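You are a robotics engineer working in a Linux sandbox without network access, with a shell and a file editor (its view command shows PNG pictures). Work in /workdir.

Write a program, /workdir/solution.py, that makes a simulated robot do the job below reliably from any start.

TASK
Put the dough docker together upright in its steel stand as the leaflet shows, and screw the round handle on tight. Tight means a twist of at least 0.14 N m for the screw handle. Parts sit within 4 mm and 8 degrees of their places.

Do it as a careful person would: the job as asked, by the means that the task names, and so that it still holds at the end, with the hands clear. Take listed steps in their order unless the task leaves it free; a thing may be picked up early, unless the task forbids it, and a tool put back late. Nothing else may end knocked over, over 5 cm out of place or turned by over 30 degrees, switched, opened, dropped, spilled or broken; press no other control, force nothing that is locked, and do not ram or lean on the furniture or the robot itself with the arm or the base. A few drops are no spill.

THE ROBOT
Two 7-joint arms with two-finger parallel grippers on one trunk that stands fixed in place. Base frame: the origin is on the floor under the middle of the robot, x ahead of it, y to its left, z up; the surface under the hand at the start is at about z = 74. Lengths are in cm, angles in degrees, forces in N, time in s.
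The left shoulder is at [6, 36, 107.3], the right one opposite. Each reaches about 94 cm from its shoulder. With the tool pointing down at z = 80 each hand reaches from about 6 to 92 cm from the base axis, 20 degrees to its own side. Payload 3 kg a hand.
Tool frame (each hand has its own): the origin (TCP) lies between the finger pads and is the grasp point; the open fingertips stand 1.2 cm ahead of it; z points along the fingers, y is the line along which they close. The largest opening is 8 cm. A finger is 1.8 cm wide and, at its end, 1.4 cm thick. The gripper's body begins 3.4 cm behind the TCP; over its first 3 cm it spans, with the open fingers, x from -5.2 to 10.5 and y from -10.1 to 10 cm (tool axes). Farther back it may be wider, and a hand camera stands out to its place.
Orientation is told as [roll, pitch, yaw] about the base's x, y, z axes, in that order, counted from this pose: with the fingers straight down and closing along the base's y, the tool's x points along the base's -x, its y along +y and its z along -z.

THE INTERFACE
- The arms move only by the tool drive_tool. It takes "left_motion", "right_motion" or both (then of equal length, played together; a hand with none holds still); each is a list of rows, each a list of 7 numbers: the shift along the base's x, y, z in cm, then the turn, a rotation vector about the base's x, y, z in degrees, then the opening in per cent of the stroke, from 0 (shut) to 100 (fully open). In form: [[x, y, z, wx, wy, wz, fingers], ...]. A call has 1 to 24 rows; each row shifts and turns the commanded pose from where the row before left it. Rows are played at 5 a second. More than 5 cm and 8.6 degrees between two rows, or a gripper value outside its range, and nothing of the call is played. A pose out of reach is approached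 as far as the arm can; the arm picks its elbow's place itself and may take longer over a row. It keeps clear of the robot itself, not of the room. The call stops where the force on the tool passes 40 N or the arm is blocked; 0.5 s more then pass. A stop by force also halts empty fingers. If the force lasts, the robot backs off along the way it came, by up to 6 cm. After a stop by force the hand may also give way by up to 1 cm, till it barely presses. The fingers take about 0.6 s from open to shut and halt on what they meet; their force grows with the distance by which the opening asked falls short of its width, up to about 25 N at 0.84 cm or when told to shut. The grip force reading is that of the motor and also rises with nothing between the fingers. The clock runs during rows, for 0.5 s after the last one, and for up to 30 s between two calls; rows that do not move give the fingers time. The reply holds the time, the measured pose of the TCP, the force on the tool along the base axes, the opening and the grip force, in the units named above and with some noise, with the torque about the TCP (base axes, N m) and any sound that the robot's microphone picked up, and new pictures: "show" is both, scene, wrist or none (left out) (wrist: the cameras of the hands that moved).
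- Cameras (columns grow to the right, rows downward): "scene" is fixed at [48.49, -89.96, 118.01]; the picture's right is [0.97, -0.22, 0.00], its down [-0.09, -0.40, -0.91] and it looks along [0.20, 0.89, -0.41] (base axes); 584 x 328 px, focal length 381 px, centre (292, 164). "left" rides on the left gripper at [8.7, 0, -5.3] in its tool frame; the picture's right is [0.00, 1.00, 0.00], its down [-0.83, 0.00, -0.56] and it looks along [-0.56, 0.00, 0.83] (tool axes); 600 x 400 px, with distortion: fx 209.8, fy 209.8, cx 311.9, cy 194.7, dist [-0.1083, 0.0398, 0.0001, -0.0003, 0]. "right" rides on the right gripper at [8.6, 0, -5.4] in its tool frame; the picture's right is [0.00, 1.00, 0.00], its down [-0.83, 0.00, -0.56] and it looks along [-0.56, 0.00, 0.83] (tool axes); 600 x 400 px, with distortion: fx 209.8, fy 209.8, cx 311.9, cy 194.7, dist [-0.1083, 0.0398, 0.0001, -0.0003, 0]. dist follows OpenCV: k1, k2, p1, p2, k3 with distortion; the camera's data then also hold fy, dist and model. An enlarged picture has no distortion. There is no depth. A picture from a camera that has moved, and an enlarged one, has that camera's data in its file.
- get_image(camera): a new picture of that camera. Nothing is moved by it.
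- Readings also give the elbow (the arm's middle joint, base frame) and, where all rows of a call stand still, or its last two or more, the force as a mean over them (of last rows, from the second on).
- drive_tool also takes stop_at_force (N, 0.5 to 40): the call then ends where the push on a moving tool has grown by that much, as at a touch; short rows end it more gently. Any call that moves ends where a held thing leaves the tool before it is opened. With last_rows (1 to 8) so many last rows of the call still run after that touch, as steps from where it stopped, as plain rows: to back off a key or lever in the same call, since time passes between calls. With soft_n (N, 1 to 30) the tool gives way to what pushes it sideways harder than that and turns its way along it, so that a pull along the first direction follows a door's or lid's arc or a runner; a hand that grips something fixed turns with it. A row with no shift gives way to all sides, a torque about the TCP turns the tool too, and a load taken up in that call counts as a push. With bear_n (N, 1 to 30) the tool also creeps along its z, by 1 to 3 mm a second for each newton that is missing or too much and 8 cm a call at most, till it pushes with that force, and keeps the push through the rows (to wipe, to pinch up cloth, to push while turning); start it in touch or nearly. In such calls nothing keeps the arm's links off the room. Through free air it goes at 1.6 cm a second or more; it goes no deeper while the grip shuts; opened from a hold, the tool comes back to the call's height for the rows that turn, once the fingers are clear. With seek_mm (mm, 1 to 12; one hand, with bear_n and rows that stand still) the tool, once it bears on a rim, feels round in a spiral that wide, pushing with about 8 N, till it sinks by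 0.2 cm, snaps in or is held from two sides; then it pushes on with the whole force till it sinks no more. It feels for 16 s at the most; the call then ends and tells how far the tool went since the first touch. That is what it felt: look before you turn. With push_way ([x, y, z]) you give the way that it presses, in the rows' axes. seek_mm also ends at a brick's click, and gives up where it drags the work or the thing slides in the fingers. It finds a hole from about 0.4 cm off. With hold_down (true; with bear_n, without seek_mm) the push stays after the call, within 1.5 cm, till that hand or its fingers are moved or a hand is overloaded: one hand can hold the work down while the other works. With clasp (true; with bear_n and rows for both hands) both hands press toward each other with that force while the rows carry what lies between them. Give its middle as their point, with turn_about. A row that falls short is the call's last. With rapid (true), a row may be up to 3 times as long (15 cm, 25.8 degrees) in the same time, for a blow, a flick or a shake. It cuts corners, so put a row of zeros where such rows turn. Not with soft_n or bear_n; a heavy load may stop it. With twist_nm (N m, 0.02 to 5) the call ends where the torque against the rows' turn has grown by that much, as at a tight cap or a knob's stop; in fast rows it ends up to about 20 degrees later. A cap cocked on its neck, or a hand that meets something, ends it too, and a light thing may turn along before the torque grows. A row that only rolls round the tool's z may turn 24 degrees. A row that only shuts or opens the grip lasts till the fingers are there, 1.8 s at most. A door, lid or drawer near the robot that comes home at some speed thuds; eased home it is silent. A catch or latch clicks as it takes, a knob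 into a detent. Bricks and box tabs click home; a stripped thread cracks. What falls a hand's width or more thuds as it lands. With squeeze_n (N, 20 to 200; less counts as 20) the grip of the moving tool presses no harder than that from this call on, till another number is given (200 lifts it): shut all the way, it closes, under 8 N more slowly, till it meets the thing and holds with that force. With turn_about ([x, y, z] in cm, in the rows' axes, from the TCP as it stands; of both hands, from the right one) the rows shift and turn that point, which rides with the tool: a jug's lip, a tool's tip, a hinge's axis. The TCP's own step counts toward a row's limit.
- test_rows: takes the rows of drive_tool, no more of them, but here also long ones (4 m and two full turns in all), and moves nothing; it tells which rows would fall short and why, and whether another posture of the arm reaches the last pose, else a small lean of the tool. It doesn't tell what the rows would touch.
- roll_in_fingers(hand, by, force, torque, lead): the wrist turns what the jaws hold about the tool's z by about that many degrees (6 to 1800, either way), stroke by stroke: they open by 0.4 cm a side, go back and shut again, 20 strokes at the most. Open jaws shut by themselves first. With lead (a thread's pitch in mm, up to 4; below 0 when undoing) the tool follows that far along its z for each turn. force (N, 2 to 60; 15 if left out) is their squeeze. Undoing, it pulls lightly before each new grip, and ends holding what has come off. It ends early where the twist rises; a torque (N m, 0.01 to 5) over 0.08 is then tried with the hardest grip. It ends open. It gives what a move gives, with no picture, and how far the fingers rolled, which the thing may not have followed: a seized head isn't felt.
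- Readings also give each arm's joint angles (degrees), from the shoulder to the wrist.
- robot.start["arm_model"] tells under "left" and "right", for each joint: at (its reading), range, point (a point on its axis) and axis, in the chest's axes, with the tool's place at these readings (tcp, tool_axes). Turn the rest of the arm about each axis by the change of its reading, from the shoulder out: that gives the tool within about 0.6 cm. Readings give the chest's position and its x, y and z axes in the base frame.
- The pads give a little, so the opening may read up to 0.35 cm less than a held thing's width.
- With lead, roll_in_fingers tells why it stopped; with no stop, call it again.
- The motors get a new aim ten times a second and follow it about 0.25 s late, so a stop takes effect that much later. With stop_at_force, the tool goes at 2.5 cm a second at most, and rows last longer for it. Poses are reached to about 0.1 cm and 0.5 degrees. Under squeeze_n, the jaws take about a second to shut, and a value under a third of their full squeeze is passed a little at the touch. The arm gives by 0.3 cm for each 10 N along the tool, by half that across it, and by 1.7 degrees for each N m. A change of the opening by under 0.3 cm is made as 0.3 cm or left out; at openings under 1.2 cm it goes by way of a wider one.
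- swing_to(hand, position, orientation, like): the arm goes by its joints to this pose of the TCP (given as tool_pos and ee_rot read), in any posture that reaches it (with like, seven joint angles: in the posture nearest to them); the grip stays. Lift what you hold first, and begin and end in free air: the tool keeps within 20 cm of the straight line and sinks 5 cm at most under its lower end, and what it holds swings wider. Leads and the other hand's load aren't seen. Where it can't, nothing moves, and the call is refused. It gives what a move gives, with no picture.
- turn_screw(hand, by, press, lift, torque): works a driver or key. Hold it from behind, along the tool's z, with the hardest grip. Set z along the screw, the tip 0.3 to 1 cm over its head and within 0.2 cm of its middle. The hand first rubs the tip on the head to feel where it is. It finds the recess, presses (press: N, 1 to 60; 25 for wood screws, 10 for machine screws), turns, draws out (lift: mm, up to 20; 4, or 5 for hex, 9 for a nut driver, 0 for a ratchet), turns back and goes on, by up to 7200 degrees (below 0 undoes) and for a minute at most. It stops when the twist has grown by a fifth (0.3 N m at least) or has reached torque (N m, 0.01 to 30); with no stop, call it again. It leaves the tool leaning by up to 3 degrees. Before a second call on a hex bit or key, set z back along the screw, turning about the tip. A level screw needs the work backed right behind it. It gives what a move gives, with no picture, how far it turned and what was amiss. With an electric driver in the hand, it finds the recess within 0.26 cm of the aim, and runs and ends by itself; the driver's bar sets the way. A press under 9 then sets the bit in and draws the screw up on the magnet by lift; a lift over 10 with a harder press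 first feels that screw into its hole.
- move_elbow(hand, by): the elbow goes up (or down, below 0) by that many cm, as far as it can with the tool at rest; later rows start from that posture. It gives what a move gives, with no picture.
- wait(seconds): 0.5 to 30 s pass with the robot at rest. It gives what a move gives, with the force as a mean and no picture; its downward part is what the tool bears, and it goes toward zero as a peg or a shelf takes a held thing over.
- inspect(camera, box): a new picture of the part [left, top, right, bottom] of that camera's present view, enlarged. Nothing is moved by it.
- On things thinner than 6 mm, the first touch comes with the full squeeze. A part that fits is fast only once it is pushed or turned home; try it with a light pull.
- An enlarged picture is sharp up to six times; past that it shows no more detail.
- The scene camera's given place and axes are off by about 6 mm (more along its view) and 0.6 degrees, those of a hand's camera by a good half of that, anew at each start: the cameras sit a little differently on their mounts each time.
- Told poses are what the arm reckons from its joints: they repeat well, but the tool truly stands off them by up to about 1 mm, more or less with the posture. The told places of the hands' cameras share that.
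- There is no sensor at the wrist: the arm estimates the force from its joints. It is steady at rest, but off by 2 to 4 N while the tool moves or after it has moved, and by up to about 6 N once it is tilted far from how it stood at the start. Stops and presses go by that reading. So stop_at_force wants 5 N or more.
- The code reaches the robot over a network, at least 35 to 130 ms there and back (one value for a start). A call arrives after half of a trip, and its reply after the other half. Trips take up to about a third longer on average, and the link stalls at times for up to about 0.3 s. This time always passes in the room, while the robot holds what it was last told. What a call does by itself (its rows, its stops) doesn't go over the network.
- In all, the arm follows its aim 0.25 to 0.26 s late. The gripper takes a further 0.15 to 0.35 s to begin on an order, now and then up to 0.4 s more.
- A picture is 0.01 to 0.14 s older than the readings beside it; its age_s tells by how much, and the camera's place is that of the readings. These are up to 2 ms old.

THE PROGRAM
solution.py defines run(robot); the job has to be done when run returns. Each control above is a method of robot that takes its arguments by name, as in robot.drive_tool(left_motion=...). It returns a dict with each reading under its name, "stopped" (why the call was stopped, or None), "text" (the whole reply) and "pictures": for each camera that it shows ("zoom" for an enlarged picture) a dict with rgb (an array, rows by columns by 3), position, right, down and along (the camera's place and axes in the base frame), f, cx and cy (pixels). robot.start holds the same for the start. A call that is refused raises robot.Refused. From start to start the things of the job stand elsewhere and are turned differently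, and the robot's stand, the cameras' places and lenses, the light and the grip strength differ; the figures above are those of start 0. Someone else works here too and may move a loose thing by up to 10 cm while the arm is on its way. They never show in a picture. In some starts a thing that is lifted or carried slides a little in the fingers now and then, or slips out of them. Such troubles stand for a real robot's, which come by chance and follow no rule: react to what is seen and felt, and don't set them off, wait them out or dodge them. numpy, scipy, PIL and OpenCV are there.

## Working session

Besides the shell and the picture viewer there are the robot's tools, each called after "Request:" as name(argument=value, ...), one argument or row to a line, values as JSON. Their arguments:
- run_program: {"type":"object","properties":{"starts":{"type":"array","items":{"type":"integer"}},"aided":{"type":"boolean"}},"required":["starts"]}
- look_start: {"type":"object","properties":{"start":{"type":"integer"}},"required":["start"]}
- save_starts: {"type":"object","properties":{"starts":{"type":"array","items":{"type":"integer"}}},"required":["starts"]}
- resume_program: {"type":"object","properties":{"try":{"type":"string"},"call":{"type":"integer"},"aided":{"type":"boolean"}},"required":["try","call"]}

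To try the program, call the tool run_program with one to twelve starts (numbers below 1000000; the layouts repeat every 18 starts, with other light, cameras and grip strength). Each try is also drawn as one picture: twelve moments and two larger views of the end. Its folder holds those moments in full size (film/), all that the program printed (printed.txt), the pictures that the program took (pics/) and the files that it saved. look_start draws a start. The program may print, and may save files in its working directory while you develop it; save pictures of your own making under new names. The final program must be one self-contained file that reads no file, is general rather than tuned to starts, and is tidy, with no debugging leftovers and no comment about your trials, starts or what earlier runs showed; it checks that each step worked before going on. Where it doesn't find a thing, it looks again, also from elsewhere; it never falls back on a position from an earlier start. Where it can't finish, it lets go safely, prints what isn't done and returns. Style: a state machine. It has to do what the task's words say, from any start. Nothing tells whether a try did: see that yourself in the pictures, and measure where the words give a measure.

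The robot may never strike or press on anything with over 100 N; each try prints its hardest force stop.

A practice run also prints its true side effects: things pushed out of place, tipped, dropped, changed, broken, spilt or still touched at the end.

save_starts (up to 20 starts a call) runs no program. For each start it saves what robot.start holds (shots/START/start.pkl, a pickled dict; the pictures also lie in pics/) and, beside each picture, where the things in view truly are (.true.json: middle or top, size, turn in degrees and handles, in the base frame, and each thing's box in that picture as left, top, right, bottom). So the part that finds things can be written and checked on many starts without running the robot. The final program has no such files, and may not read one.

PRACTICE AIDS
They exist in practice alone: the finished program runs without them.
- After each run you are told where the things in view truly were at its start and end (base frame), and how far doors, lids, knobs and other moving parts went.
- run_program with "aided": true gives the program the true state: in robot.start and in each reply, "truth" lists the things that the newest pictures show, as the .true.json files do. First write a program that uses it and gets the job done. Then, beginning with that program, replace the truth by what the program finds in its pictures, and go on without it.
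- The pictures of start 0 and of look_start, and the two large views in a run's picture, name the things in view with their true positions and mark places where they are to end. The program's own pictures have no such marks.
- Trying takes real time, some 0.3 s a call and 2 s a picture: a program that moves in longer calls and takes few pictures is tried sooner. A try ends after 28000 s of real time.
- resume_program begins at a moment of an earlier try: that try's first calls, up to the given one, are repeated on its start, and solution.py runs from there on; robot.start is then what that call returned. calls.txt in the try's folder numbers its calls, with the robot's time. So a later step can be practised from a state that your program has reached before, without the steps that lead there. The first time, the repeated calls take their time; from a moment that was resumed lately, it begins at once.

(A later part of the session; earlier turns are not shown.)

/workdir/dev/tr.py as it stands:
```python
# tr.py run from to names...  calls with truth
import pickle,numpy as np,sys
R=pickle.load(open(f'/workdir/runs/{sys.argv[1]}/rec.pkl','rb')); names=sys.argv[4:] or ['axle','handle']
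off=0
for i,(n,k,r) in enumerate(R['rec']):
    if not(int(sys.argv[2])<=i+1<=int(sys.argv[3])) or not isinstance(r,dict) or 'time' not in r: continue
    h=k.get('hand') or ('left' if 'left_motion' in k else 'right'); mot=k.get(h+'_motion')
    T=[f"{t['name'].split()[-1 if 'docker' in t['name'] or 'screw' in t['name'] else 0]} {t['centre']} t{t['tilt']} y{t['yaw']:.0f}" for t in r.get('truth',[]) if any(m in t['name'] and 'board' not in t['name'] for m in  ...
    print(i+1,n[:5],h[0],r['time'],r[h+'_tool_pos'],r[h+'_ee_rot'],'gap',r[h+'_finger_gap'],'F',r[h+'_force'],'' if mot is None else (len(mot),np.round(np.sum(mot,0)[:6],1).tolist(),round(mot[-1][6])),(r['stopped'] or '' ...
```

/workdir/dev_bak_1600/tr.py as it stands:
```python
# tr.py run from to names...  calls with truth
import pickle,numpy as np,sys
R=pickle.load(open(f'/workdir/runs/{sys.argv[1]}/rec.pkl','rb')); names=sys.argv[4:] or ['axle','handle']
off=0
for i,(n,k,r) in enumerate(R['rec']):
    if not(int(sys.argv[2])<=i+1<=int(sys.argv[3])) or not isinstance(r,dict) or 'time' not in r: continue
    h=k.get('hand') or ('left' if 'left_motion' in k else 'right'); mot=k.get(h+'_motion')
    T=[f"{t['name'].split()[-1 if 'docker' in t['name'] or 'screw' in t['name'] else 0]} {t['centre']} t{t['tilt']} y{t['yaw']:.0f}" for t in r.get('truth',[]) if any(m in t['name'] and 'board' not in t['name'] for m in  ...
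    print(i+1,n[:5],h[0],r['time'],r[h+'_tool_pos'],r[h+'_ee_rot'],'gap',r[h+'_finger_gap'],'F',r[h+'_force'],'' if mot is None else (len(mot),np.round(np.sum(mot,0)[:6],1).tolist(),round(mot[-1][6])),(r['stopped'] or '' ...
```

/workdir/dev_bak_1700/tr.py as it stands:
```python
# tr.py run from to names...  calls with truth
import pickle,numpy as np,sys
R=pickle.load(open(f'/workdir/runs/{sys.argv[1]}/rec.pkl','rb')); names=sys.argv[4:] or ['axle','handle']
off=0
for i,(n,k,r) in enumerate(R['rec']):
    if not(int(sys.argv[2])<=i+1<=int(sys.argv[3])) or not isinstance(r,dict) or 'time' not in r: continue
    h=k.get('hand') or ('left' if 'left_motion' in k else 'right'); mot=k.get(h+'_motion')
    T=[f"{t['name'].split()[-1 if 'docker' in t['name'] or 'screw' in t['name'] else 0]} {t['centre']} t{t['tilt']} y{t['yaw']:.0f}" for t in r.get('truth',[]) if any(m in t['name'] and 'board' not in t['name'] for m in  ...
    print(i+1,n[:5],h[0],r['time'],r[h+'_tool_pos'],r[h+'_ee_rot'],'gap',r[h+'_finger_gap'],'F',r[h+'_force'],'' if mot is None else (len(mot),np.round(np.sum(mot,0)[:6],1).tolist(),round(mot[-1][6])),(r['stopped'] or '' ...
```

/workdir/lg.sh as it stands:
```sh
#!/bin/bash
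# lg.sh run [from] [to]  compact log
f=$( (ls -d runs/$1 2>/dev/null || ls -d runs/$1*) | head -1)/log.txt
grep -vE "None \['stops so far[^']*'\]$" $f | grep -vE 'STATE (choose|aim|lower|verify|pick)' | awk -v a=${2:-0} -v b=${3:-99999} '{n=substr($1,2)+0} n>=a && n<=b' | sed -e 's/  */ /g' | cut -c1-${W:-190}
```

Request:
run_program(
  starts=[19,27,31,32,33,34,35],
  aided=true,
)

```text
start 19: the program ran to its end; ended at 268 s after 224 calls; force stops 0; side effects: docker axle is still touched; picture: runs/027_start19/film.png
truly, at the start (base frame, cm): docker axle middle [70.5, -22.0, 85.0], turned -90.0 degrees; guide wheel middle [53.4, -24.1, 75.7], turned 81.0 degrees; pin wheel middle [58.8, 10.9, 75.9], turned -139.0 degrees; spacer middle [61.2, -16.8, 75.2], turned -36.0 degrees; pin wheel middle [48.3, 26.1, 74.7], turned 23.0 degrees; spacer middle [61.7, -38.2, 75.1], turned -164.0 degrees; pin wheel middle [68.3, 10.7, 75.9], turned 136.0 degrees; spacer middle [77.9, -33.9, 74.5], turned 56.0 degrees; pin wheel middle [64.1, 23.8, 75.9], turned 146.0 degrees; guide wheel middle [55.1, -36.3, 75.7], turned 104.0 degrees; screw handle middle [64.8, -29.5, 76.4], turned -74.0 degrees; axle board middle [63.5, -27.5, 76.1], turned -90.0 degrees; pin wheel board middle [62.7, 19.8, 75.0], turned -90.0 degrees; docker stand middle [64.5, -3.5, 76.6], turned -90.0 degrees; docker leaflet middle [90.9, -8.2, 87.3], turned -91.0 degrees
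truly, at the end (base frame, cm): docker axle middle [42.5, 36.0, 102.0], turned -91.0 degrees; guide wheel middle [53.4, -24.1, 75.7], turned 81.0 degrees; pin wheel middle [58.8, 10.9, 75.9], turned -139.0 degrees; spacer middle [61.2, -16.8, 75.2], turned -36.0 degrees; pin wheel middle [48.3, 26.1, 74.7], turned 23.0 degrees; spacer middle [61.7, -38.2, 75.1], turned -164.0 degrees; pin wheel middle [68.3, 10.7, 75.9], turned 136.0 degrees; spacer middle [77.9, -33.9, 74.5], turned 56.0 degrees; pin wheel middle [64.1, 23.8, 75.9], turned 146.0 degrees; guide wheel middle [55.1, -36.3, 75.7], turned 104.0 degrees; screw handle middle [64.8, -29.5, 76.4], turned -74.0 degrees; axle board middle [63.5, -27.5, 76.1], turned -90.0 degrees; pin wheel board middle [62.7, 19.8, 75.0], turned -90.0 degrees
Setback: the axle slipped out of the fingers.
Setback: there is no place to put the axle down.
Setback: there is no place to put the axle down.
Setback: there is no place to put the axle down.
Setback: there is no place to put the axle down.
Setback: there is no place to put the axle down.
Setback: there is no place to put the axle down.
Setback: there is no place to put the axle down.
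Setback: there is no place to put the axle down.
Setback: there is no place to put the axle down.
Not done: axle, guide wheel, pin wheel, spacer, pin wheel, spacer, pin wheel, spacer, pin wheel, guide wheel, handle.

start 27: the program ran to its end; ended at 599 s after 491 calls; force stops 0; side effects: none; picture: runs/027_start27/film.png
truly, at the start (base frame, cm): docker axle middle [75.1, -22.6, 85.0], turned -91.0 degrees; guide wheel middle [57.6, -24.7, 75.7], turned -110.0 degrees; pin wheel middle [60.2, 14.3, 75.9], turned -67.0 degrees; spacer middle [64.0, -28.0, 75.7], turned -24.0 degrees; pin wheel middle [63.9, 28.0, 75.9], turned -69.0 degrees; spacer middle [70.7, -35.8, 75.7], turned -108.0 degrees; pin wheel middle [72.3, 10.3, 75.1], turned -100.0 degrees; spacer middle [75.4, -16.9, 74.5], turned -148.0 degrees; pin wheel middle [79.8, 31.7, 75.1], turned -89.0 degrees; guide wheel middle [61.0, -36.3, 75.7], turned 149.0 degrees; screw handle middle [78.1, -31.3, 76.4], turned -107.0 degrees; pin wheel board middle [69.1, 21.4, 75.0], turned -81.0 degrees; axle board middle [68.0, -28.0, 76.1], turned -91.0 degrees; docker stand middle [69.5, -3.5, 76.6], turned -90.0 degrees
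truly, at the end (base frame, cm): docker axle middle [83.5, -6.0, 75.3], turned -95.0 degrees; guide wheel middle [57.6, -24.7, 75.7], turned -110.0 degrees; pin wheel middle [60.2, 14.3, 75.9], turned -67.0 degrees; spacer middle [64.0, -28.0, 75.7], turned -24.0 degrees; pin wheel middle [63.9, 28.0, 75.9], turned -69.0 degrees; spacer middle [70.7, -35.8, 75.7], turned -108.0 degrees; pin wheel middle [72.3, 10.3, 75.1], turned -100.0 degrees; spacer middle [75.4, -16.9, 74.5], turned -148.0 degrees; pin wheel middle [79.8, 31.7, 75.1], turned -89.0 degrees; guide wheel middle [61.0, -36.3, 75.7], turned 149.0 degrees; screw handle middle [77.9, -31.3, 76.4], turned 165.0 degrees; axle board middle [68.0, -28.0, 76.1], turned -91.0 degrees; pin wheel board middle [69.1, 21.4, 75.0], turned -81.0 degrees
Setback: the axle slipped out of the fingers.
Setback: no axle is in sight and within reach.
Setback: no axle is in sight and within reach.
Setback: no axle is in sight and within reach.
Setback: no axle is in sight and within reach.
Setback: no axle is in sight and within reach.
Setback: no axle is in sight and within reach.
Setback: no axle is in sight and within reach.
Setback: no axle is in sight and within reach.
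Setback: no axle is in sight and within reach.
Not done: axle, guide wheel, pin wheel, spacer, pin wheel, spacer, pin wheel, spacer, pin wheel, guide wheel, handle.

start 31: the program ran to its end; ended at 590 s after 550 calls; force stops 0; side effects: docker axle on the floor; picture: runs/027_start31/film.png
truly, at the start (base frame, cm): docker axle middle [70.5, -17.0, 85.0], turned -90.0 degrees; guide wheel middle [57.3, -19.2, 75.7], turned 25.0 degrees; pin wheel middle [55.7, 18.2, 75.9], turned 98.0 degrees; spacer middle [63.6, -31.9, 75.7], turned 35.0 degrees; pin wheel middle [48.5, 35.4, 74.7], turned -145.0 degrees; spacer middle [64.8, -20.1, 75.7], turned 179.0 degrees; pin wheel middle [72.2, 27.0, 75.9], turned 8.0 degrees; spacer middle [71.6, -33.7, 75.0], turned 179.0 degrees; pin wheel middle [68.1, 36.6, 75.4], turned -158.0 degrees; guide wheel middle [51.3, -34.7, 75.1], turned 121.0 degrees; screw handle middle [66.4, -15.7, 76.4], turned -31.0 degrees; pin wheel board middle [62.1, 25.7, 75.0], turned -91.0 degrees; axle board middle [63.5, -22.5, 76.1], turned -90.0 degrees; docker stand middle [64.5, 1.5, 76.6], turned -90.0 degrees; docker leaflet middle [90.0, 1.5, 87.3], turned -90.0 degrees
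truly, at the end (base frame, cm): guide wheel middle [57.3, -19.2, 75.7], turned 25.0 degrees; pin wheel middle [55.7, 18.2, 75.9], turned 98.0 degrees; spacer middle [63.6, -31.9, 75.7], turned 35.0 degrees; pin wheel middle [48.5, 35.4, 74.7], turned -145.0 degrees; spacer middle [64.8, -20.1, 75.7], turned 179.0 degrees; pin wheel middle [72.2, 27.0, 75.9], turned 8.0 degrees; spacer middle [71.6, -33.7, 75.0], turned 179.0 degrees; pin wheel middle [68.1, 36.6, 75.4], turned -158.0 degrees; guide wheel middle [51.3, -34.7, 75.1], turned 121.0 degrees; screw handle middle [66.4, -15.7, 76.4], turned -31.0 degrees; pin wheel board middle [62.1, 25.7, 75.0], turned -91.0 degrees; axle board middle [63.5, -22.5, 76.1], turned -90.0 degrees
Setback: the axle slipped out of the fingers.
Setback: the axle does not find its way in.
Setback: the axle does not find its way in.
Setback: the axle does not find its way in.
Setback: the axle does not find its way in.
Setback: the axle slipped out of the fingers.
Setback: no axle is in sight and within reach.
Setback: no axle is in sight and within reach.
Setback: no axle is in sight and within reach.
Setback: no axle is in sight and within reach.
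Not done: axle, guide wheel, pin wheel, spacer, pin wheel, spacer, pin wheel, spacer, pin wheel, guide wheel, handle.

start 32: the program ran to its end; ended at 117 s after 103 calls; force stops 0; side effects: none; picture: runs/027_start32/film.png
truly, at the start (base frame, cm): docker axle middle [73.8, -21.0, 85.0], turned -85.0 degrees; guide wheel middle [58.8, -17.2, 75.5], turned 175.0 degrees; pin wheel middle [59.8, 16.0, 75.9], turned -178.0 degrees; spacer middle [77.7, -35.2, 75.7], turned 47.0 degrees; pin wheel middle [52.8, 24.7, 74.7], turned 121.0 degrees; spacer middle [78.6, -27.1, 75.7], turned 139.0 degrees; pin wheel middle [70.2, 12.6, 75.9], turned 149.0 degrees; spacer middle [67.7, -33.6, 75.7], turned -134.0 degrees; pin wheel middle [75.8, 31.3, 75.5], turned 32.0 degrees; guide wheel middle [60.2, -36.3, 75.7], turned -106.0 degrees; screw handle middle [71.0, -26.6, 76.4], turned 91.0 degrees; docker stand middle [69.5, -3.5, 76.6], turned -90.0 degrees; axle board middle [67.3, -27.1, 76.1], turned -85.0 degrees; pin wheel board middle [68.5, 20.5, 75.0], turned -90.0 degrees; docker leaflet middle [95.0, -3.5, 87.3], turned -90.0 degrees
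truly, at the end (base frame, cm): docker axle middle [69.5, -3.5, 84.8], turned -90.0 degrees; guide wheel middle [58.8, -17.2, 75.5], turned 175.0 degrees; pin wheel middle [59.8, 16.0, 75.9], turned -178.0 degrees; spacer middle [77.7, -35.2, 75.7], turned 47.0 degrees; pin wheel middle [52.8, 24.7, 74.7], turned 121.0 degrees; spacer middle [78.6, -27.1, 75.7], turned 139.0 degrees; pin wheel middle [70.2, 12.6, 75.9], turned 149.0 degrees; spacer middle [67.7, -33.6, 75.7], turned -134.0 degrees; pin wheel middle [75.8, 31.3, 75.5], turned 32.0 degrees; guide wheel middle [60.2, -36.3, 75.7], turned -106.0 degrees; screw handle middle [71.0, -26.6, 76.4], turned 91.0 degrees; docker stand middle [69.5, -3.5, 76.6], turned -90.0 degrees; pin wheel board middle [68.5, 20.5, 75.0], turned -90.0 degrees; docker leaflet middle [95.0, -3.5, 87.3], turned -90.0 degrees; axle board middle [67.3, -27.1, 76.1], turned -85.0 degrees
Setback: the axle slipped out of the fingers.
Step 1: the axle is in place.

start 33: the program ran to its end; ended at 126 s after 104 calls; force stops 0; side effects: none; picture: runs/027_start33/film.png
truly, at the start (base frame, cm): docker axle middle [70.5, -22.0, 85.0], turned -90.0 degrees; guide wheel middle [51.6, -19.1, 75.6], turned 50.0 degrees; pin wheel middle [59.6, 11.0, 75.9], turned -128.0 degrees; spacer middle [69.1, -34.9, 75.7], turned 78.0 degrees; pin wheel middle [48.3, 24.5, 74.7], turned 17.0 degrees; spacer middle [73.2, -39.0, 75.0], turned -3.0 degrees; pin wheel middle [73.6, 9.8, 75.6], turned -158.0 degrees; spacer middle [67.9, -26.5, 75.7], turned -101.0 degrees; pin wheel middle [71.0, 24.0, 75.9], turned -123.0 degrees; guide wheel middle [52.5, -33.7, 75.7], turned 45.0 degrees; screw handle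 middle [68.5, -12.0, 75.2], turned -91.0 degrees; axle board middle [63.5, -27.5, 76.1], turned -90.0 degrees; pin wheel board middle [63.5, 20.5, 75.0], turned -90.0 degrees; docker stand middle [64.5, -3.5, 76.6], turned -90.0 degrees; docker leaflet middle [89.9, -5.4, 87.3], turned -87.0 degrees
truly, at the end (base frame, cm): docker axle middle [64.5, -3.5, 84.8], turned -90.0 degrees; guide wheel middle [51.6, -19.1, 75.6], turned 50.0 degrees; pin wheel middle [59.6, 11.0, 75.9], turned -128.0 degrees; spacer middle [69.1, -34.9, 75.7], turned 78.0 degrees; pin wheel middle [48.3, 24.5, 74.7], turned 17.0 degrees; spacer middle [73.2, -39.0, 75.0], turned -3.0 degrees; pin wheel middle [73.6, 9.8, 75.6], turned -158.0 degrees; spacer middle [67.9, -26.5, 75.7], turned -101.0 degrees; pin wheel middle [71.0, 24.0, 75.9], turned -123.0 degrees; guide wheel middle [52.5, -33.7, 75.7], turned 45.0 degrees; screw handle middle [68.5, -12.0, 75.2], turned -91.0 degrees; docker stand middle [64.5, -3.5, 76.6], turned -90.0 degrees; pin wheel board middle [63.5, 20.5, 75.0], turned -90.0 degrees; docker leaflet middle [89.9, -5.4, 87.3], turned -87.0 degrees; axle board middle [63.5, -27.5, 76.1], turned -90.0 degrees
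Setback: the axle slipped out of the fingers.
Step 1: the axle is in place.

start 34: the program ran to its end; ended at 487 s after 393 calls; force stops 0; side effects: none; picture: runs/027_start34/film.png
truly, at the start (base frame, cm): docker axle middle [70.5, -27.0, 85.0], turned -90.0 degrees; guide wheel middle [51.2, -30.9, 75.4], turned -125.0 degrees; pin wheel middle [57.0, 12.5, 75.9], turned -93.0 degrees; spacer middle [76.2, -22.8, 75.0], turned 96.0 degrees; pin wheel middle [49.4, 23.9, 74.7], turned 81.0 degrees; spacer middle [60.6, -43.3, 75.1], turned 9.0 degrees; pin wheel middle [73.2, 16.4, 75.9], turned 91.0 degrees; spacer middle [65.2, -40.7, 75.7], turned -79.0 degrees; pin wheel middle [67.5, 23.7, 75.9], turned 83.0 degrees; guide wheel middle [51.4, -42.5, 75.5], turned 175.0 degrees; screw handle middle [72.8, -33.0, 76.4], turned -101.0 degrees; pin wheel board middle [64.8, 15.1, 75.0], turned -90.0 degrees; docker stand middle [64.5, -8.5, 76.6], turned -90.0 degrees; axle board middle [63.5, -32.5, 76.1], turned -90.0 degrees
truly, at the end (base frame, cm): docker axle middle [64.5, -8.5, 84.8], turned 89.0 degrees; guide wheel middle [51.2, -30.9, 75.4], turned -125.0 degrees; pin wheel middle [57.0, 12.5, 75.9], turned -93.0 degrees; spacer middle [76.2, -22.8, 75.0], turned 96.0 degrees; pin wheel middle [49.4, 23.9, 74.7], turned 81.0 degrees; spacer middle [60.6, -43.3, 75.1], turned 9.0 degrees; pin wheel middle [73.2, 16.4, 75.9], turned 91.0 degrees; spacer middle [65.2, -40.7, 75.7], turned -79.0 degrees; pin wheel middle [67.5, 23.7, 75.9], turned 83.0 degrees; guide wheel middle [51.4, -42.5, 75.5], turned 175.0 degrees; screw handle middle [72.8, -33.0, 76.4], turned -101.0 degrees; pin wheel board middle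 [64.8, 15.1, 75.0], turned -90.0 degrees; docker stand middle [64.5, -8.5, 76.6], turned -90.0 degrees; docker leaflet middle [90.0, -8.5, 87.3], turned -90.0 degrees; sprinkles middle [43.5, 69.5, 77.3], turned 0.0 degrees; axle board middle [63.5, -32.5, 76.1], turned -90.0 degrees
Setback: the axle slipped out of the fingers.
Setback: the axle is not where it was.
Setback: the axle is not where it was.
Setback: the axle is not where it was.
Setback: the axle does not find its way in.
Step 1: the axle is in place.

start 35: the program ran to its end; ended at 129 s after 112 calls; force stops 0; side effects: none; picture: runs/027_start35/film.png
truly, at the start (base frame, cm): docker axle middle [70.2, -11.6, 85.0], turned -90.0 degrees; guide wheel middle [52.2, -11.9, 75.7], turned -94.0 degrees; pin wheel middle [52.7, 27.7, 75.1], turned -105.0 degrees; spacer middle [64.7, -28.3, 74.5], turned 179.0 degrees; pin wheel middle [55.5, 35.7, 75.9], turned 106.0 degrees; spacer middle [71.5, -26.9, 75.7], turned 89.0 degrees; pin wheel middle [71.9, 23.9, 75.9], turned -155.0 degrees; spacer middle [66.7, -24.1, 75.7], turned 86.0 degrees; pin wheel middle [66.0, 38.5, 75.9], turned 102.0 degrees; guide wheel middle [58.7, -31.9, 74.5], turned -174.0 degrees; screw handle middle [73.9, -20.8, 76.4], turned -7.0 degrees; axle board middle [63.1, -17.1, 76.1], turned -90.0 degrees; pin wheel board middle [64.7, 32.2, 75.0], turned -90.0 degrees; docker stand middle [64.5, 6.5, 76.6], turned -90.0 degrees; docker leaflet middle [90.8, 5.9, 87.3], turned -89.0 degrees
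truly, at the end (base frame, cm): docker axle middle [64.5, 6.6, 84.8], turned -90.0 degrees; guide wheel middle [52.2, -11.9, 75.7], turned -94.0 degrees; pin wheel middle [52.7, 27.7, 75.1], turned -105.0 degrees; spacer middle [64.7, -28.3, 74.5], turned 179.0 degrees; pin wheel middle [55.5, 35.7, 75.9], turned 106.0 degrees; spacer middle [71.5, -26.9, 75.7], turned 89.0 degrees; pin wheel middle [71.9, 23.9, 75.9], turned -155.0 degrees; spacer middle [66.7, -24.1, 75.7], turned 86.0 degrees; pin wheel middle [66.0, 38.5, 75.9], turned 102.0 degrees; guide wheel middle [58.7, -31.9, 74.5], turned -174.0 degrees; screw handle middle [73.9, -20.8, 76.4], turned -7.0 degrees; docker leaflet middle [90.8, 5.9, 87.3], turned -89.0 degrees; docker stand middle [64.5, 6.5, 76.6], turned -90.0 degrees; axle board middle [63.1, -17.1, 76.1], turned -90.0 degrees; pin wheel board middle [64.7, 32.2, 75.0], turned -90.0 degrees
Setback: the axle slipped out of the fingers.
Step 1: the axle is in place.
```

```bash
cd /workdir && f() { W=200 ./lg.sh $1 95 | grep -E "axle|STATE (set|push)|bear_n|SETB" | grep -vE "loose|fixtures|probe axle \(-?0\.|score 0\.[01]" | head -$2; }; echo == 19; f 027_start19 16; echo == 31; f 027_start31 50;  echo == 34; f 027_start34 50
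```

```text
== 19
[131 t149] fit#20 axle [127, 130] [39.88 -5.7 74.14] axis [-0.99 -0. -0.17] tilt 99.5 yaw -85.8 score 0.61 (0.8s)
[131 t149] fit#21 axle [127, 130] [39.25 -5.72 74.06] axis [-0.99 -0.01 -0.16] tilt 99.3 yaw -85.5 score 0.67 (0.9s)
[141 t161] fit#22 axle [133, 135, 137, 140] [39.39 -5.77 73.99] axis [-0.99 -0. -0.14] tilt 98.1 yaw 4.6 score 0.57 (0.4s)
[141 t161] fit#23 axle [133, 135, 137, 140] [39.33 -5.69 74.36] axis [-0.99 0. -0.13] tilt 97.4 yaw 2.8 score 0.54 (0.0s)
[141 t161] plan axle left [48.25 -5.71 75.82 0.39 12.58 0.02] held [8.39 0. 3.37] tau 110 gap 2.8 cost 1.9 without [] (11.5s)
[145 t180] fit#24 axle [133, 135, 137, 140, 144] [39.32 -5.79 74.35] axis [-0.99 0. -0.13] tilt 97.3 yaw -4.0 score 0.56 (0.1s)
[149 t185] STATE set_down 0
[154 t189] inhand#25 axle [153] [10.33 -0.01 -1.4 ] moved [ 1.91 -0.01 -4.71] [-0.04 23.31 -0.01] scores [0. 0.58 0.38 0.19 0. 0. 0. 0. 0.08 0.71 0. 0. 0.57 0.61 0. 0.09 0.24 0.15] gap 0.9
[154 t189] SETBACK there is no place to put the axle down
[173 t210] STATE set_down 0
[173 t210] SETBACK there is no place to put the axle down
[173 t210] STATE set_down 0
[173 t210] SETBACK there is no place to put the axle down
[173 t210] STATE set_down 0
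[173 t210] SETBACK there is no place to put the axle down
[201 t241] STATE set_down 0
== 31
[131 t155] fit#19 axle [127, 130] [54.84 8.16 93.43] axis [-0. 0.01 1. ] tilt 0.4 yaw 15.0 score 0.69 (0.8s)
[141 t165] fit#20 axle [133, 135, 137, 140] [54.82 8.17 93.6 ] axis [-0. 0. 1.] tilt 0.2 yaw -100.9 score 0.67 (1.9s)
[141 t165] plan axle right [ 54.82 8.17 90.9 -0.02 0.12 109.13] held [-0. -0. -2.7] tau 0 gap 2.8 cost 1.7 without [] (4.6s)
[145 t179] fit#21 axle [133, 135, 137, 140, 144] [54.81 8.17 93.57] axis [-0. 0. 1.] tilt 0.1 yaw -100.8 score 0.67 (0.1s)
[154 t190] inhand#22 axle [153] [-0.04 -0.03 -2.76] moved [-0.02 -0.02 -0.06] [0.09 0.02 1.46] scores [0.54 0.53 0.12 0.11 0.46 0.34] gap 0.97
[160 t197] probe axle (0, 0) sunk 0.25 of 4.70
[197 t229] SETBACK the axle does not find its way in
[225 t257] inhand#24 axle [224] [ 0.15 -0.01 -2.73] moved [0.19 0.03 0.03] [0.02 0.52 1.27] scores [0.55 0.6 0.08 0.1 0.46 0.41] gap 0.97
[229 t262] probe axle (0, 0) sunk 0.29 of 4.68
[267 t295] SETBACK the axle does not find its way in
[268 t296] STATE set_down 0
[271 t299] inhand#26 axle [270] [ 0. -0.01 -2.73] moved [-0.15 -0. 0. ] [ 0.06 2.21 -0.07] scores [0.52 0.6 0.12 0.09 0.38 0.25] gap 0.97
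[282 t312] fit#27 axle [278, 281] [47.75 5.77 93.62] axis [0. 0. 1.] tilt 0.1 yaw -167.5 score 0.70 (0.0s)
[294 t321] fit#28 axle [284, 287, 290, 293] [47.77 5.77 93.48] axis [-0. 0. 1.] tilt 0.2 yaw 110.4 score 0.67 (0.9s)
[294 t321] plan axle right [ 47.76 5.76 90.88 -0.12 -0.11 -24.62] held [ 0. 0. -2.7] tau 0 gap 2.8 cost 1.8 without [] (2.4s)
[298 t331] fit#29 axle [284, 287, 290, 293, 297] [47.78 5.77 93.6 ] axis [-0. 0. 1.] tilt 0.2 yaw 110.4 score 0.63 (0.1s)
[310 t343] inhand#30 axle [309] [ 0.3 -0.04 -2.64] moved [ 0.26 -0.03 0.12] [-0.21 -1.88 3.94] scores [0.72 0.74 0.07 0.19 0.74 0.59] gap 0.97
[315 t349] probe axle (0, 0) sunk 0.44 of 4.68
[351 t381] SETBACK the axle does not find its way in
[359 t388] inhand#32 axle [358] [ 0.13 -0.02 -2.72] moved [-0.16 0.02 -0.08] [ 0.19 2.25 -2.4 ] scores [0.76 0.77 0.05 0.13 0.63 0.48] gap 0.97
[365 t395] probe axle (0, 0) sunk 0.31 of 4.62
[395 t423] SETBACK the axle does not find its way in
[416 t446] SETBACK the axle slipped out of the fingers
[445 t475] SETBACK no axle is in sight and within reach
[481 t513] SETBACK no axle is in sight and within reach
[511 t544] SETBACK no axle is in sight and within reach
[547 t584] SETBACK no axle is in sight and within reach
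== 34
[129 t158] fit#18 axle [125, 128] [73.06 -9.5 79.3 ] axis [ 0.78 -0.58 0.23] tilt 76.9 yaw 50.9 score 0.53 (0.8s)
[129 t158] fit#19 axle [125, 128] [72.86 -9.42 79.14] axis [ 0.77 -0.59 0.24] tilt 76.0 yaw -61.0 score 0.51 (0.9s)
[140 t170] fit#21 axle [125, 128] [72.47 -9.75 79.3 ] axis [ 0.74 -0.62 0.26] tilt 75.0 yaw 48.0 score 0.25 (0.0s)
[140 t170] plan axle right [ 70.18 -7.99 78.81 24.14 31.59 -20.73] held [-2.1 0. -2.05] tau 40 gap 2.8 cost 6.6 without [] (7.1s)
[143 t182] SETBACK the axle is not where it was
[183 t225] fit#25 axle [179, 182] [73.04 -9.52 79.33] axis [ 0.78 -0.58 0.23] tilt 76.8 yaw 50.9 score 0.54 (0.4s)
[183 t225] fit#26 axle [179, 182] [72.86 -9.42 79.13] axis [ 0.77 -0.59 0.24] tilt 76.1 yaw -61.2 score 0.51 (0.5s)
[195 t238] fit#28 axle [179, 182] [72.47 -9.77 79.34] axis [ 0.74 -0.62 0.26] tilt 74.9 yaw 48.0 score 0.25 (0.0s)
[195 t238] plan axle right [ 70.18 -8. 78.84 24. 31.54 -20.84] held [-2.1 0. -2.05] tau 40 gap 2.8 cost 6.5 without [] (4.5s)
[197 t246] SETBACK the axle is not where it was
[240 t295] fit#32 axle [237, 239] [72.82 -9.45 79.2 ] axis [ 0.77 -0.59 0.24] tilt 76.1 yaw -66.9 score 0.52 (0.5s)
[240 t295] fit#33 axle [237, 239] [ 71.36 -10.14 81.18] axis [ 0.69 -0.64 0.35] tilt 69.5 yaw -81.0 score 0.48 (0.6s)
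[248 t305] fit#35 axle [237, 239] [72.38 -9.68 79.21] axis [ 0.74 -0.62 0.26] tilt 74.8 yaw -61.5 score 0.35 (0.0s)
[248 t305] plan axle right [ 70.09 -7.92 78.69 30.48 39.17 -12.77] held [-1.71 0. -2.38] tau 30 gap 1.8 cost 10.2 without [] (7.5s)
[250 t316] fit#36 axle [237, 239, 249] [72.2 -9.99 79.21] axis [ 0.74 -0.62 0.26] tilt 75.0 yaw -60.7 score 0.30 (0.0s)
[250 t316] SETBACK the axle is not where it was
[284 t353] fit#39 axle [280, 283] [73.03 -9.57 79.26] axis [ 0.78 -0.59 0.23] tilt 76.8 yaw -67.3 score 0.55 (0.4s)
[284 t353] fit#40 axle [280, 283] [ 71.4 -10.28 81.42] axis [ 0.69 -0.64 0.35] tilt 69.5 yaw -77.8 score 0.67 (0.5s)
[284 t353] fit#41 axle [280, 283] [ 71.35 -10.31 81.5 ] axis [ 0.69 -0.64 0.35] tilt 69.4 yaw -86.1 score 0.71 (0.5s)
[294 t364] fit#42 axle [286, 288, 290, 293] [ 71.16 -10.3 81.61] axis [ 0.68 -0.64 0.36] tilt 69.1 yaw -36.1 score 0.62 (0.2s)
[294 t364] plan axle right [ 69.1 -8.47 81.05 -5. -38.83 141.63] held [ 1.69 0. -2.36] tau 30 gap 2.8 cost 5.3 without [] (5.1s)
[297 t376] fit#43 axle [286, 288, 290, 293, 296] [ 71.2 -10.37 81.86] axis [ 0.69 -0.64 0.35] tilt 69.2 yaw -28.5 score 0.60 (0.1s)
[308 t391] inhand#44 axle [307] [ 1.97 -0.02 -2.11] moved [ 0.24 -0.02 0.27] [-1.84 -1.23 2.65] scores [0.74 0.79 0.19 0.12 0.75 0.16] gap 0.96
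[315 t399] probe axle (0, 0) sunk 0.47 of 4.66
[347 t431] SETBACK the axle does not find its way in
[381 t472] inhand#46 axle [380] [ 1.84 0.05 -2.15] moved [-0.13 0.07 -0.05] [-2.98 3.22 5.49] scores [0.71 0.72 0.1 0.25 0.65 0.2 ] gap 0.96
[387 t480] probe axle (0, 0) sunk 4.49 of 4.71
[393 t487] fit#48 axle [390, 392] [64.5 -8.48 94.6 ] axis [-0. -0. 1.] tilt 0.3 yaw -0.1 score 0.60 (0.0s)
```

```bash
cd /workdir && python3 dev/tr.py 027_start31 127 135 axle | cut -c100- | head -2;  python3 dev/tr.py 027_start31 278 290 axle | cut -c100- | head -2; python3 dev/tr.py 027_start31 394 420 axle | cut -c1-250 | grep -v "^... inspe\|get_i"; python3 dev/rv.py 027_start31 4 0.75 f20 f28 f22 f30
```

```text
13.4, -3.0, 0.0, 0.0, -29.6], 100)   | axle [54.8, 8.2, 83.8] t0 y-89
.5, 0.0, 0.0, 0.0, 0.0], 100)   | axle [54.8, 8.2, 83.8] t0 y-89
47.7, 5.7, 83.8] t0 y-153
18.6, 0.0, 0.0, 0.0, 0.0], 100)   | axle [47.7, 5.7, 83.8] t0 y-153
394 drive r 421.5 [64.71, 1.54, 96.3] [-0.4, -0.5, 46.6] gap 0.97 F [-0.8, -0.5, -3.3] (2, [-0.5, -0.5, 0.3, 0.4, -0.2, 0.0], 0)   | axle [64.4, 1.2, 89.3] t4 y-86
395 drive r 422.6 [64.76, 1.55, 96.01] [-0.4, -0.5, 46.6] gap 0.97 F [-1.8, -0.7, -1.5] (3, [0.0, 0.0, -4.6, 0.0, 0.0, 0.0], 0) stopped in row 1 (right hand): the force on the tool changed  | axle [64.4, 1.2, 89.0] t4 y-86
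396 drive r 423.8 [64.75, 1.6, 101.02] [-0.4, -0.5, 46.6] gap 0.97 F [-0.3, 0.3, -3.0] (3, [0.0, 0.0, 5.0, 0.0, 0.0, 0.0], 0)   | axle [64.4, 1.2, 94.0] t4 y-86
397 drive r 426.6 [41.91, -36.06, 101.95] [0.1, -0.2, -0.2] gap 0.97 F [-1.5, 1.2, -4.1] (11, [-22.8, -37.6, 1.0, 0.2, 0.6, -46.6], 0)   | axle [41.3, -36.0, 95.0] t4 y-133
398 swing r 427.7 [42.0, -35.89, 101.96] [0.1, -0.1, -0.1] gap 0.97 F [-1.8, -0.9, -1.6]    | axle [41.4, -35.9, 95.0] t4 y-132
399 drive l 429.1 [35.95, 47.98, 102.04] [-0.1, -0.2, -0.2] gap 7.98 F [0.3, -2.4, -0.8] (4, [-6.0, 12.0, 0.0, 0.0, 0.0, 0.0], 100)   | axle [41.4, -35.8, 95.0] t4 y-132
400 move_ l 429.9 [35.92, 48.0, 102.02] [0.0, -0.2, -0.2] gap 7.98 F [0.1, -2.4, -1.0]    | axle [41.4, -35.8, 95.0] t4 y-132
402 drive l 432.1 [57.96, 53.98, 102.03] [0.0, -0.2, -0.2] gap 7.98 F [-1.2, -0.8, -0.6] (7, [22.0, 6.0, 0.0, 0.0, 0.0, 0.0], 100)   | axle [41.4, -35.9, 95.0] t4 y-132
403 move_ l 432.9 [57.95, 53.99, 102.03] [0.0, -0.2, -0.2] gap 7.98 F [-1.2, -0.8, -0.6]    | axle [41.4, -35.9, 95.0] t4 y-132
405 drive l 435.5 [69.95, 23.97, 102.03] [0.0, -0.2, -0.2] gap 7.98 F [0.1, 0.3, 0.7] (9, [12.0, -30.0, 0.0, 0.0, 0.0, 0.0], 100)   | axle [41.4, -35.9, 95.0] t4 y-132
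407 drive l 437.5 [56.03, 1.96, 102.07] [0.0, -0.3, -0.2] gap 7.98 F [0.3, -2.4, 0.3] (7, [-14.0, -22.0, 0.0, 0.0, 0.0, 0.0], 100)   | axle [41.4, -35.9, 95.0] t4 y-132
409 drive l 439.6 [37.98, 18.0, 101.99] [0.0, -0.3, -0.2] gap 7.98 F [-0.9, 0.8, 0.2] (7, [-18.0, 16.0, 0.0, 0.0, 0.0, 0.0], 100)   | axle [41.5, -35.9, 95.0] t4 y-132
411 drive l 441.4 [41.95, 36.04, 102.01] [-0.1, -0.2, -0.2] gap 7.98 F [0.8, 0.0, -0.4] (6, [4.0, 18.0, 0.0, 0.0, 0.0, 0.0], 100)   | axle [41.5, -35.9, 95.0] t4 y-132
412 swing l 442.6 [41.97, 36.01, 102.01] [0.0, -0.2, -0.2] gap 7.98 F [0.6, -0.8, -0.6]    | axle [41.4, -35.9, 95.0] t4 y-132
413 drive r 444.1 [35.97, -47.96, 102.01] [0.0, -0.2, -0.1] gap 0.97 F [-2.2, 0.9, -1.8] (4, [-6.0, -12.0, 0.0, 0.0, 0.0, 0.0], 0)   | axle [35.4, -47.9, 95.0] t4 y-132
414 move_ r 444.9 [35.98, -47.94, 102.01] [0.0, -0.2, -0.2] gap 0.97 F [-2.2, 1.1, -1.8]    | axle [35.4, -47.9, 95.0] t4 y-132
416 drive r 446.3 [46.41, -50.71, 101.95] [0.0, -0.1, -0.1] gap 0.0 F [-0.5, 1.2, -1.7] (7, [22.0, -6.0, 0.0, 0.0, 0.0, 0.0], 0) stopped in row 3 (right hand): the held thing left the tool;  | axle [29.2, -56.6, 75.0] t98 y117 heard: thud
417 drive r 447.5 [46.4, -50.72, 101.95] [0.0, -0.2, -0.1] gap 0.99 F [-0.3, 1.1, -1.6] (1, [0.0, 0.0, 0.0, 0.0, 0.0, 0.0], 12)   | axle [35.6, -79.4, 24.4] t58 y103 heard: thud
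418 drive r 449.1 [41.96, -36.08, 101.96] [0.0, 0.1, 0.0] gap 8.0 F [-0.4, -1.7, -2.8] (5, [-4.4, 14.7, 0.0, 0.0, 0.1, 0.1], 100)   | axle [42.9, -93.4, 1.3] t89 y-131 heard: thud
419 drive l 449.8 [41.96, 36.01, 102.02] [0.0, -0.2, -0.2] gap 7.98 F [-0.8, -1.2, 1.1] (1, [0.0, -0.0, 0.0, 0.0, 0.0, 0.0], 100)   | axle [42.9, -93.4, 1.3] t89 y-131
```

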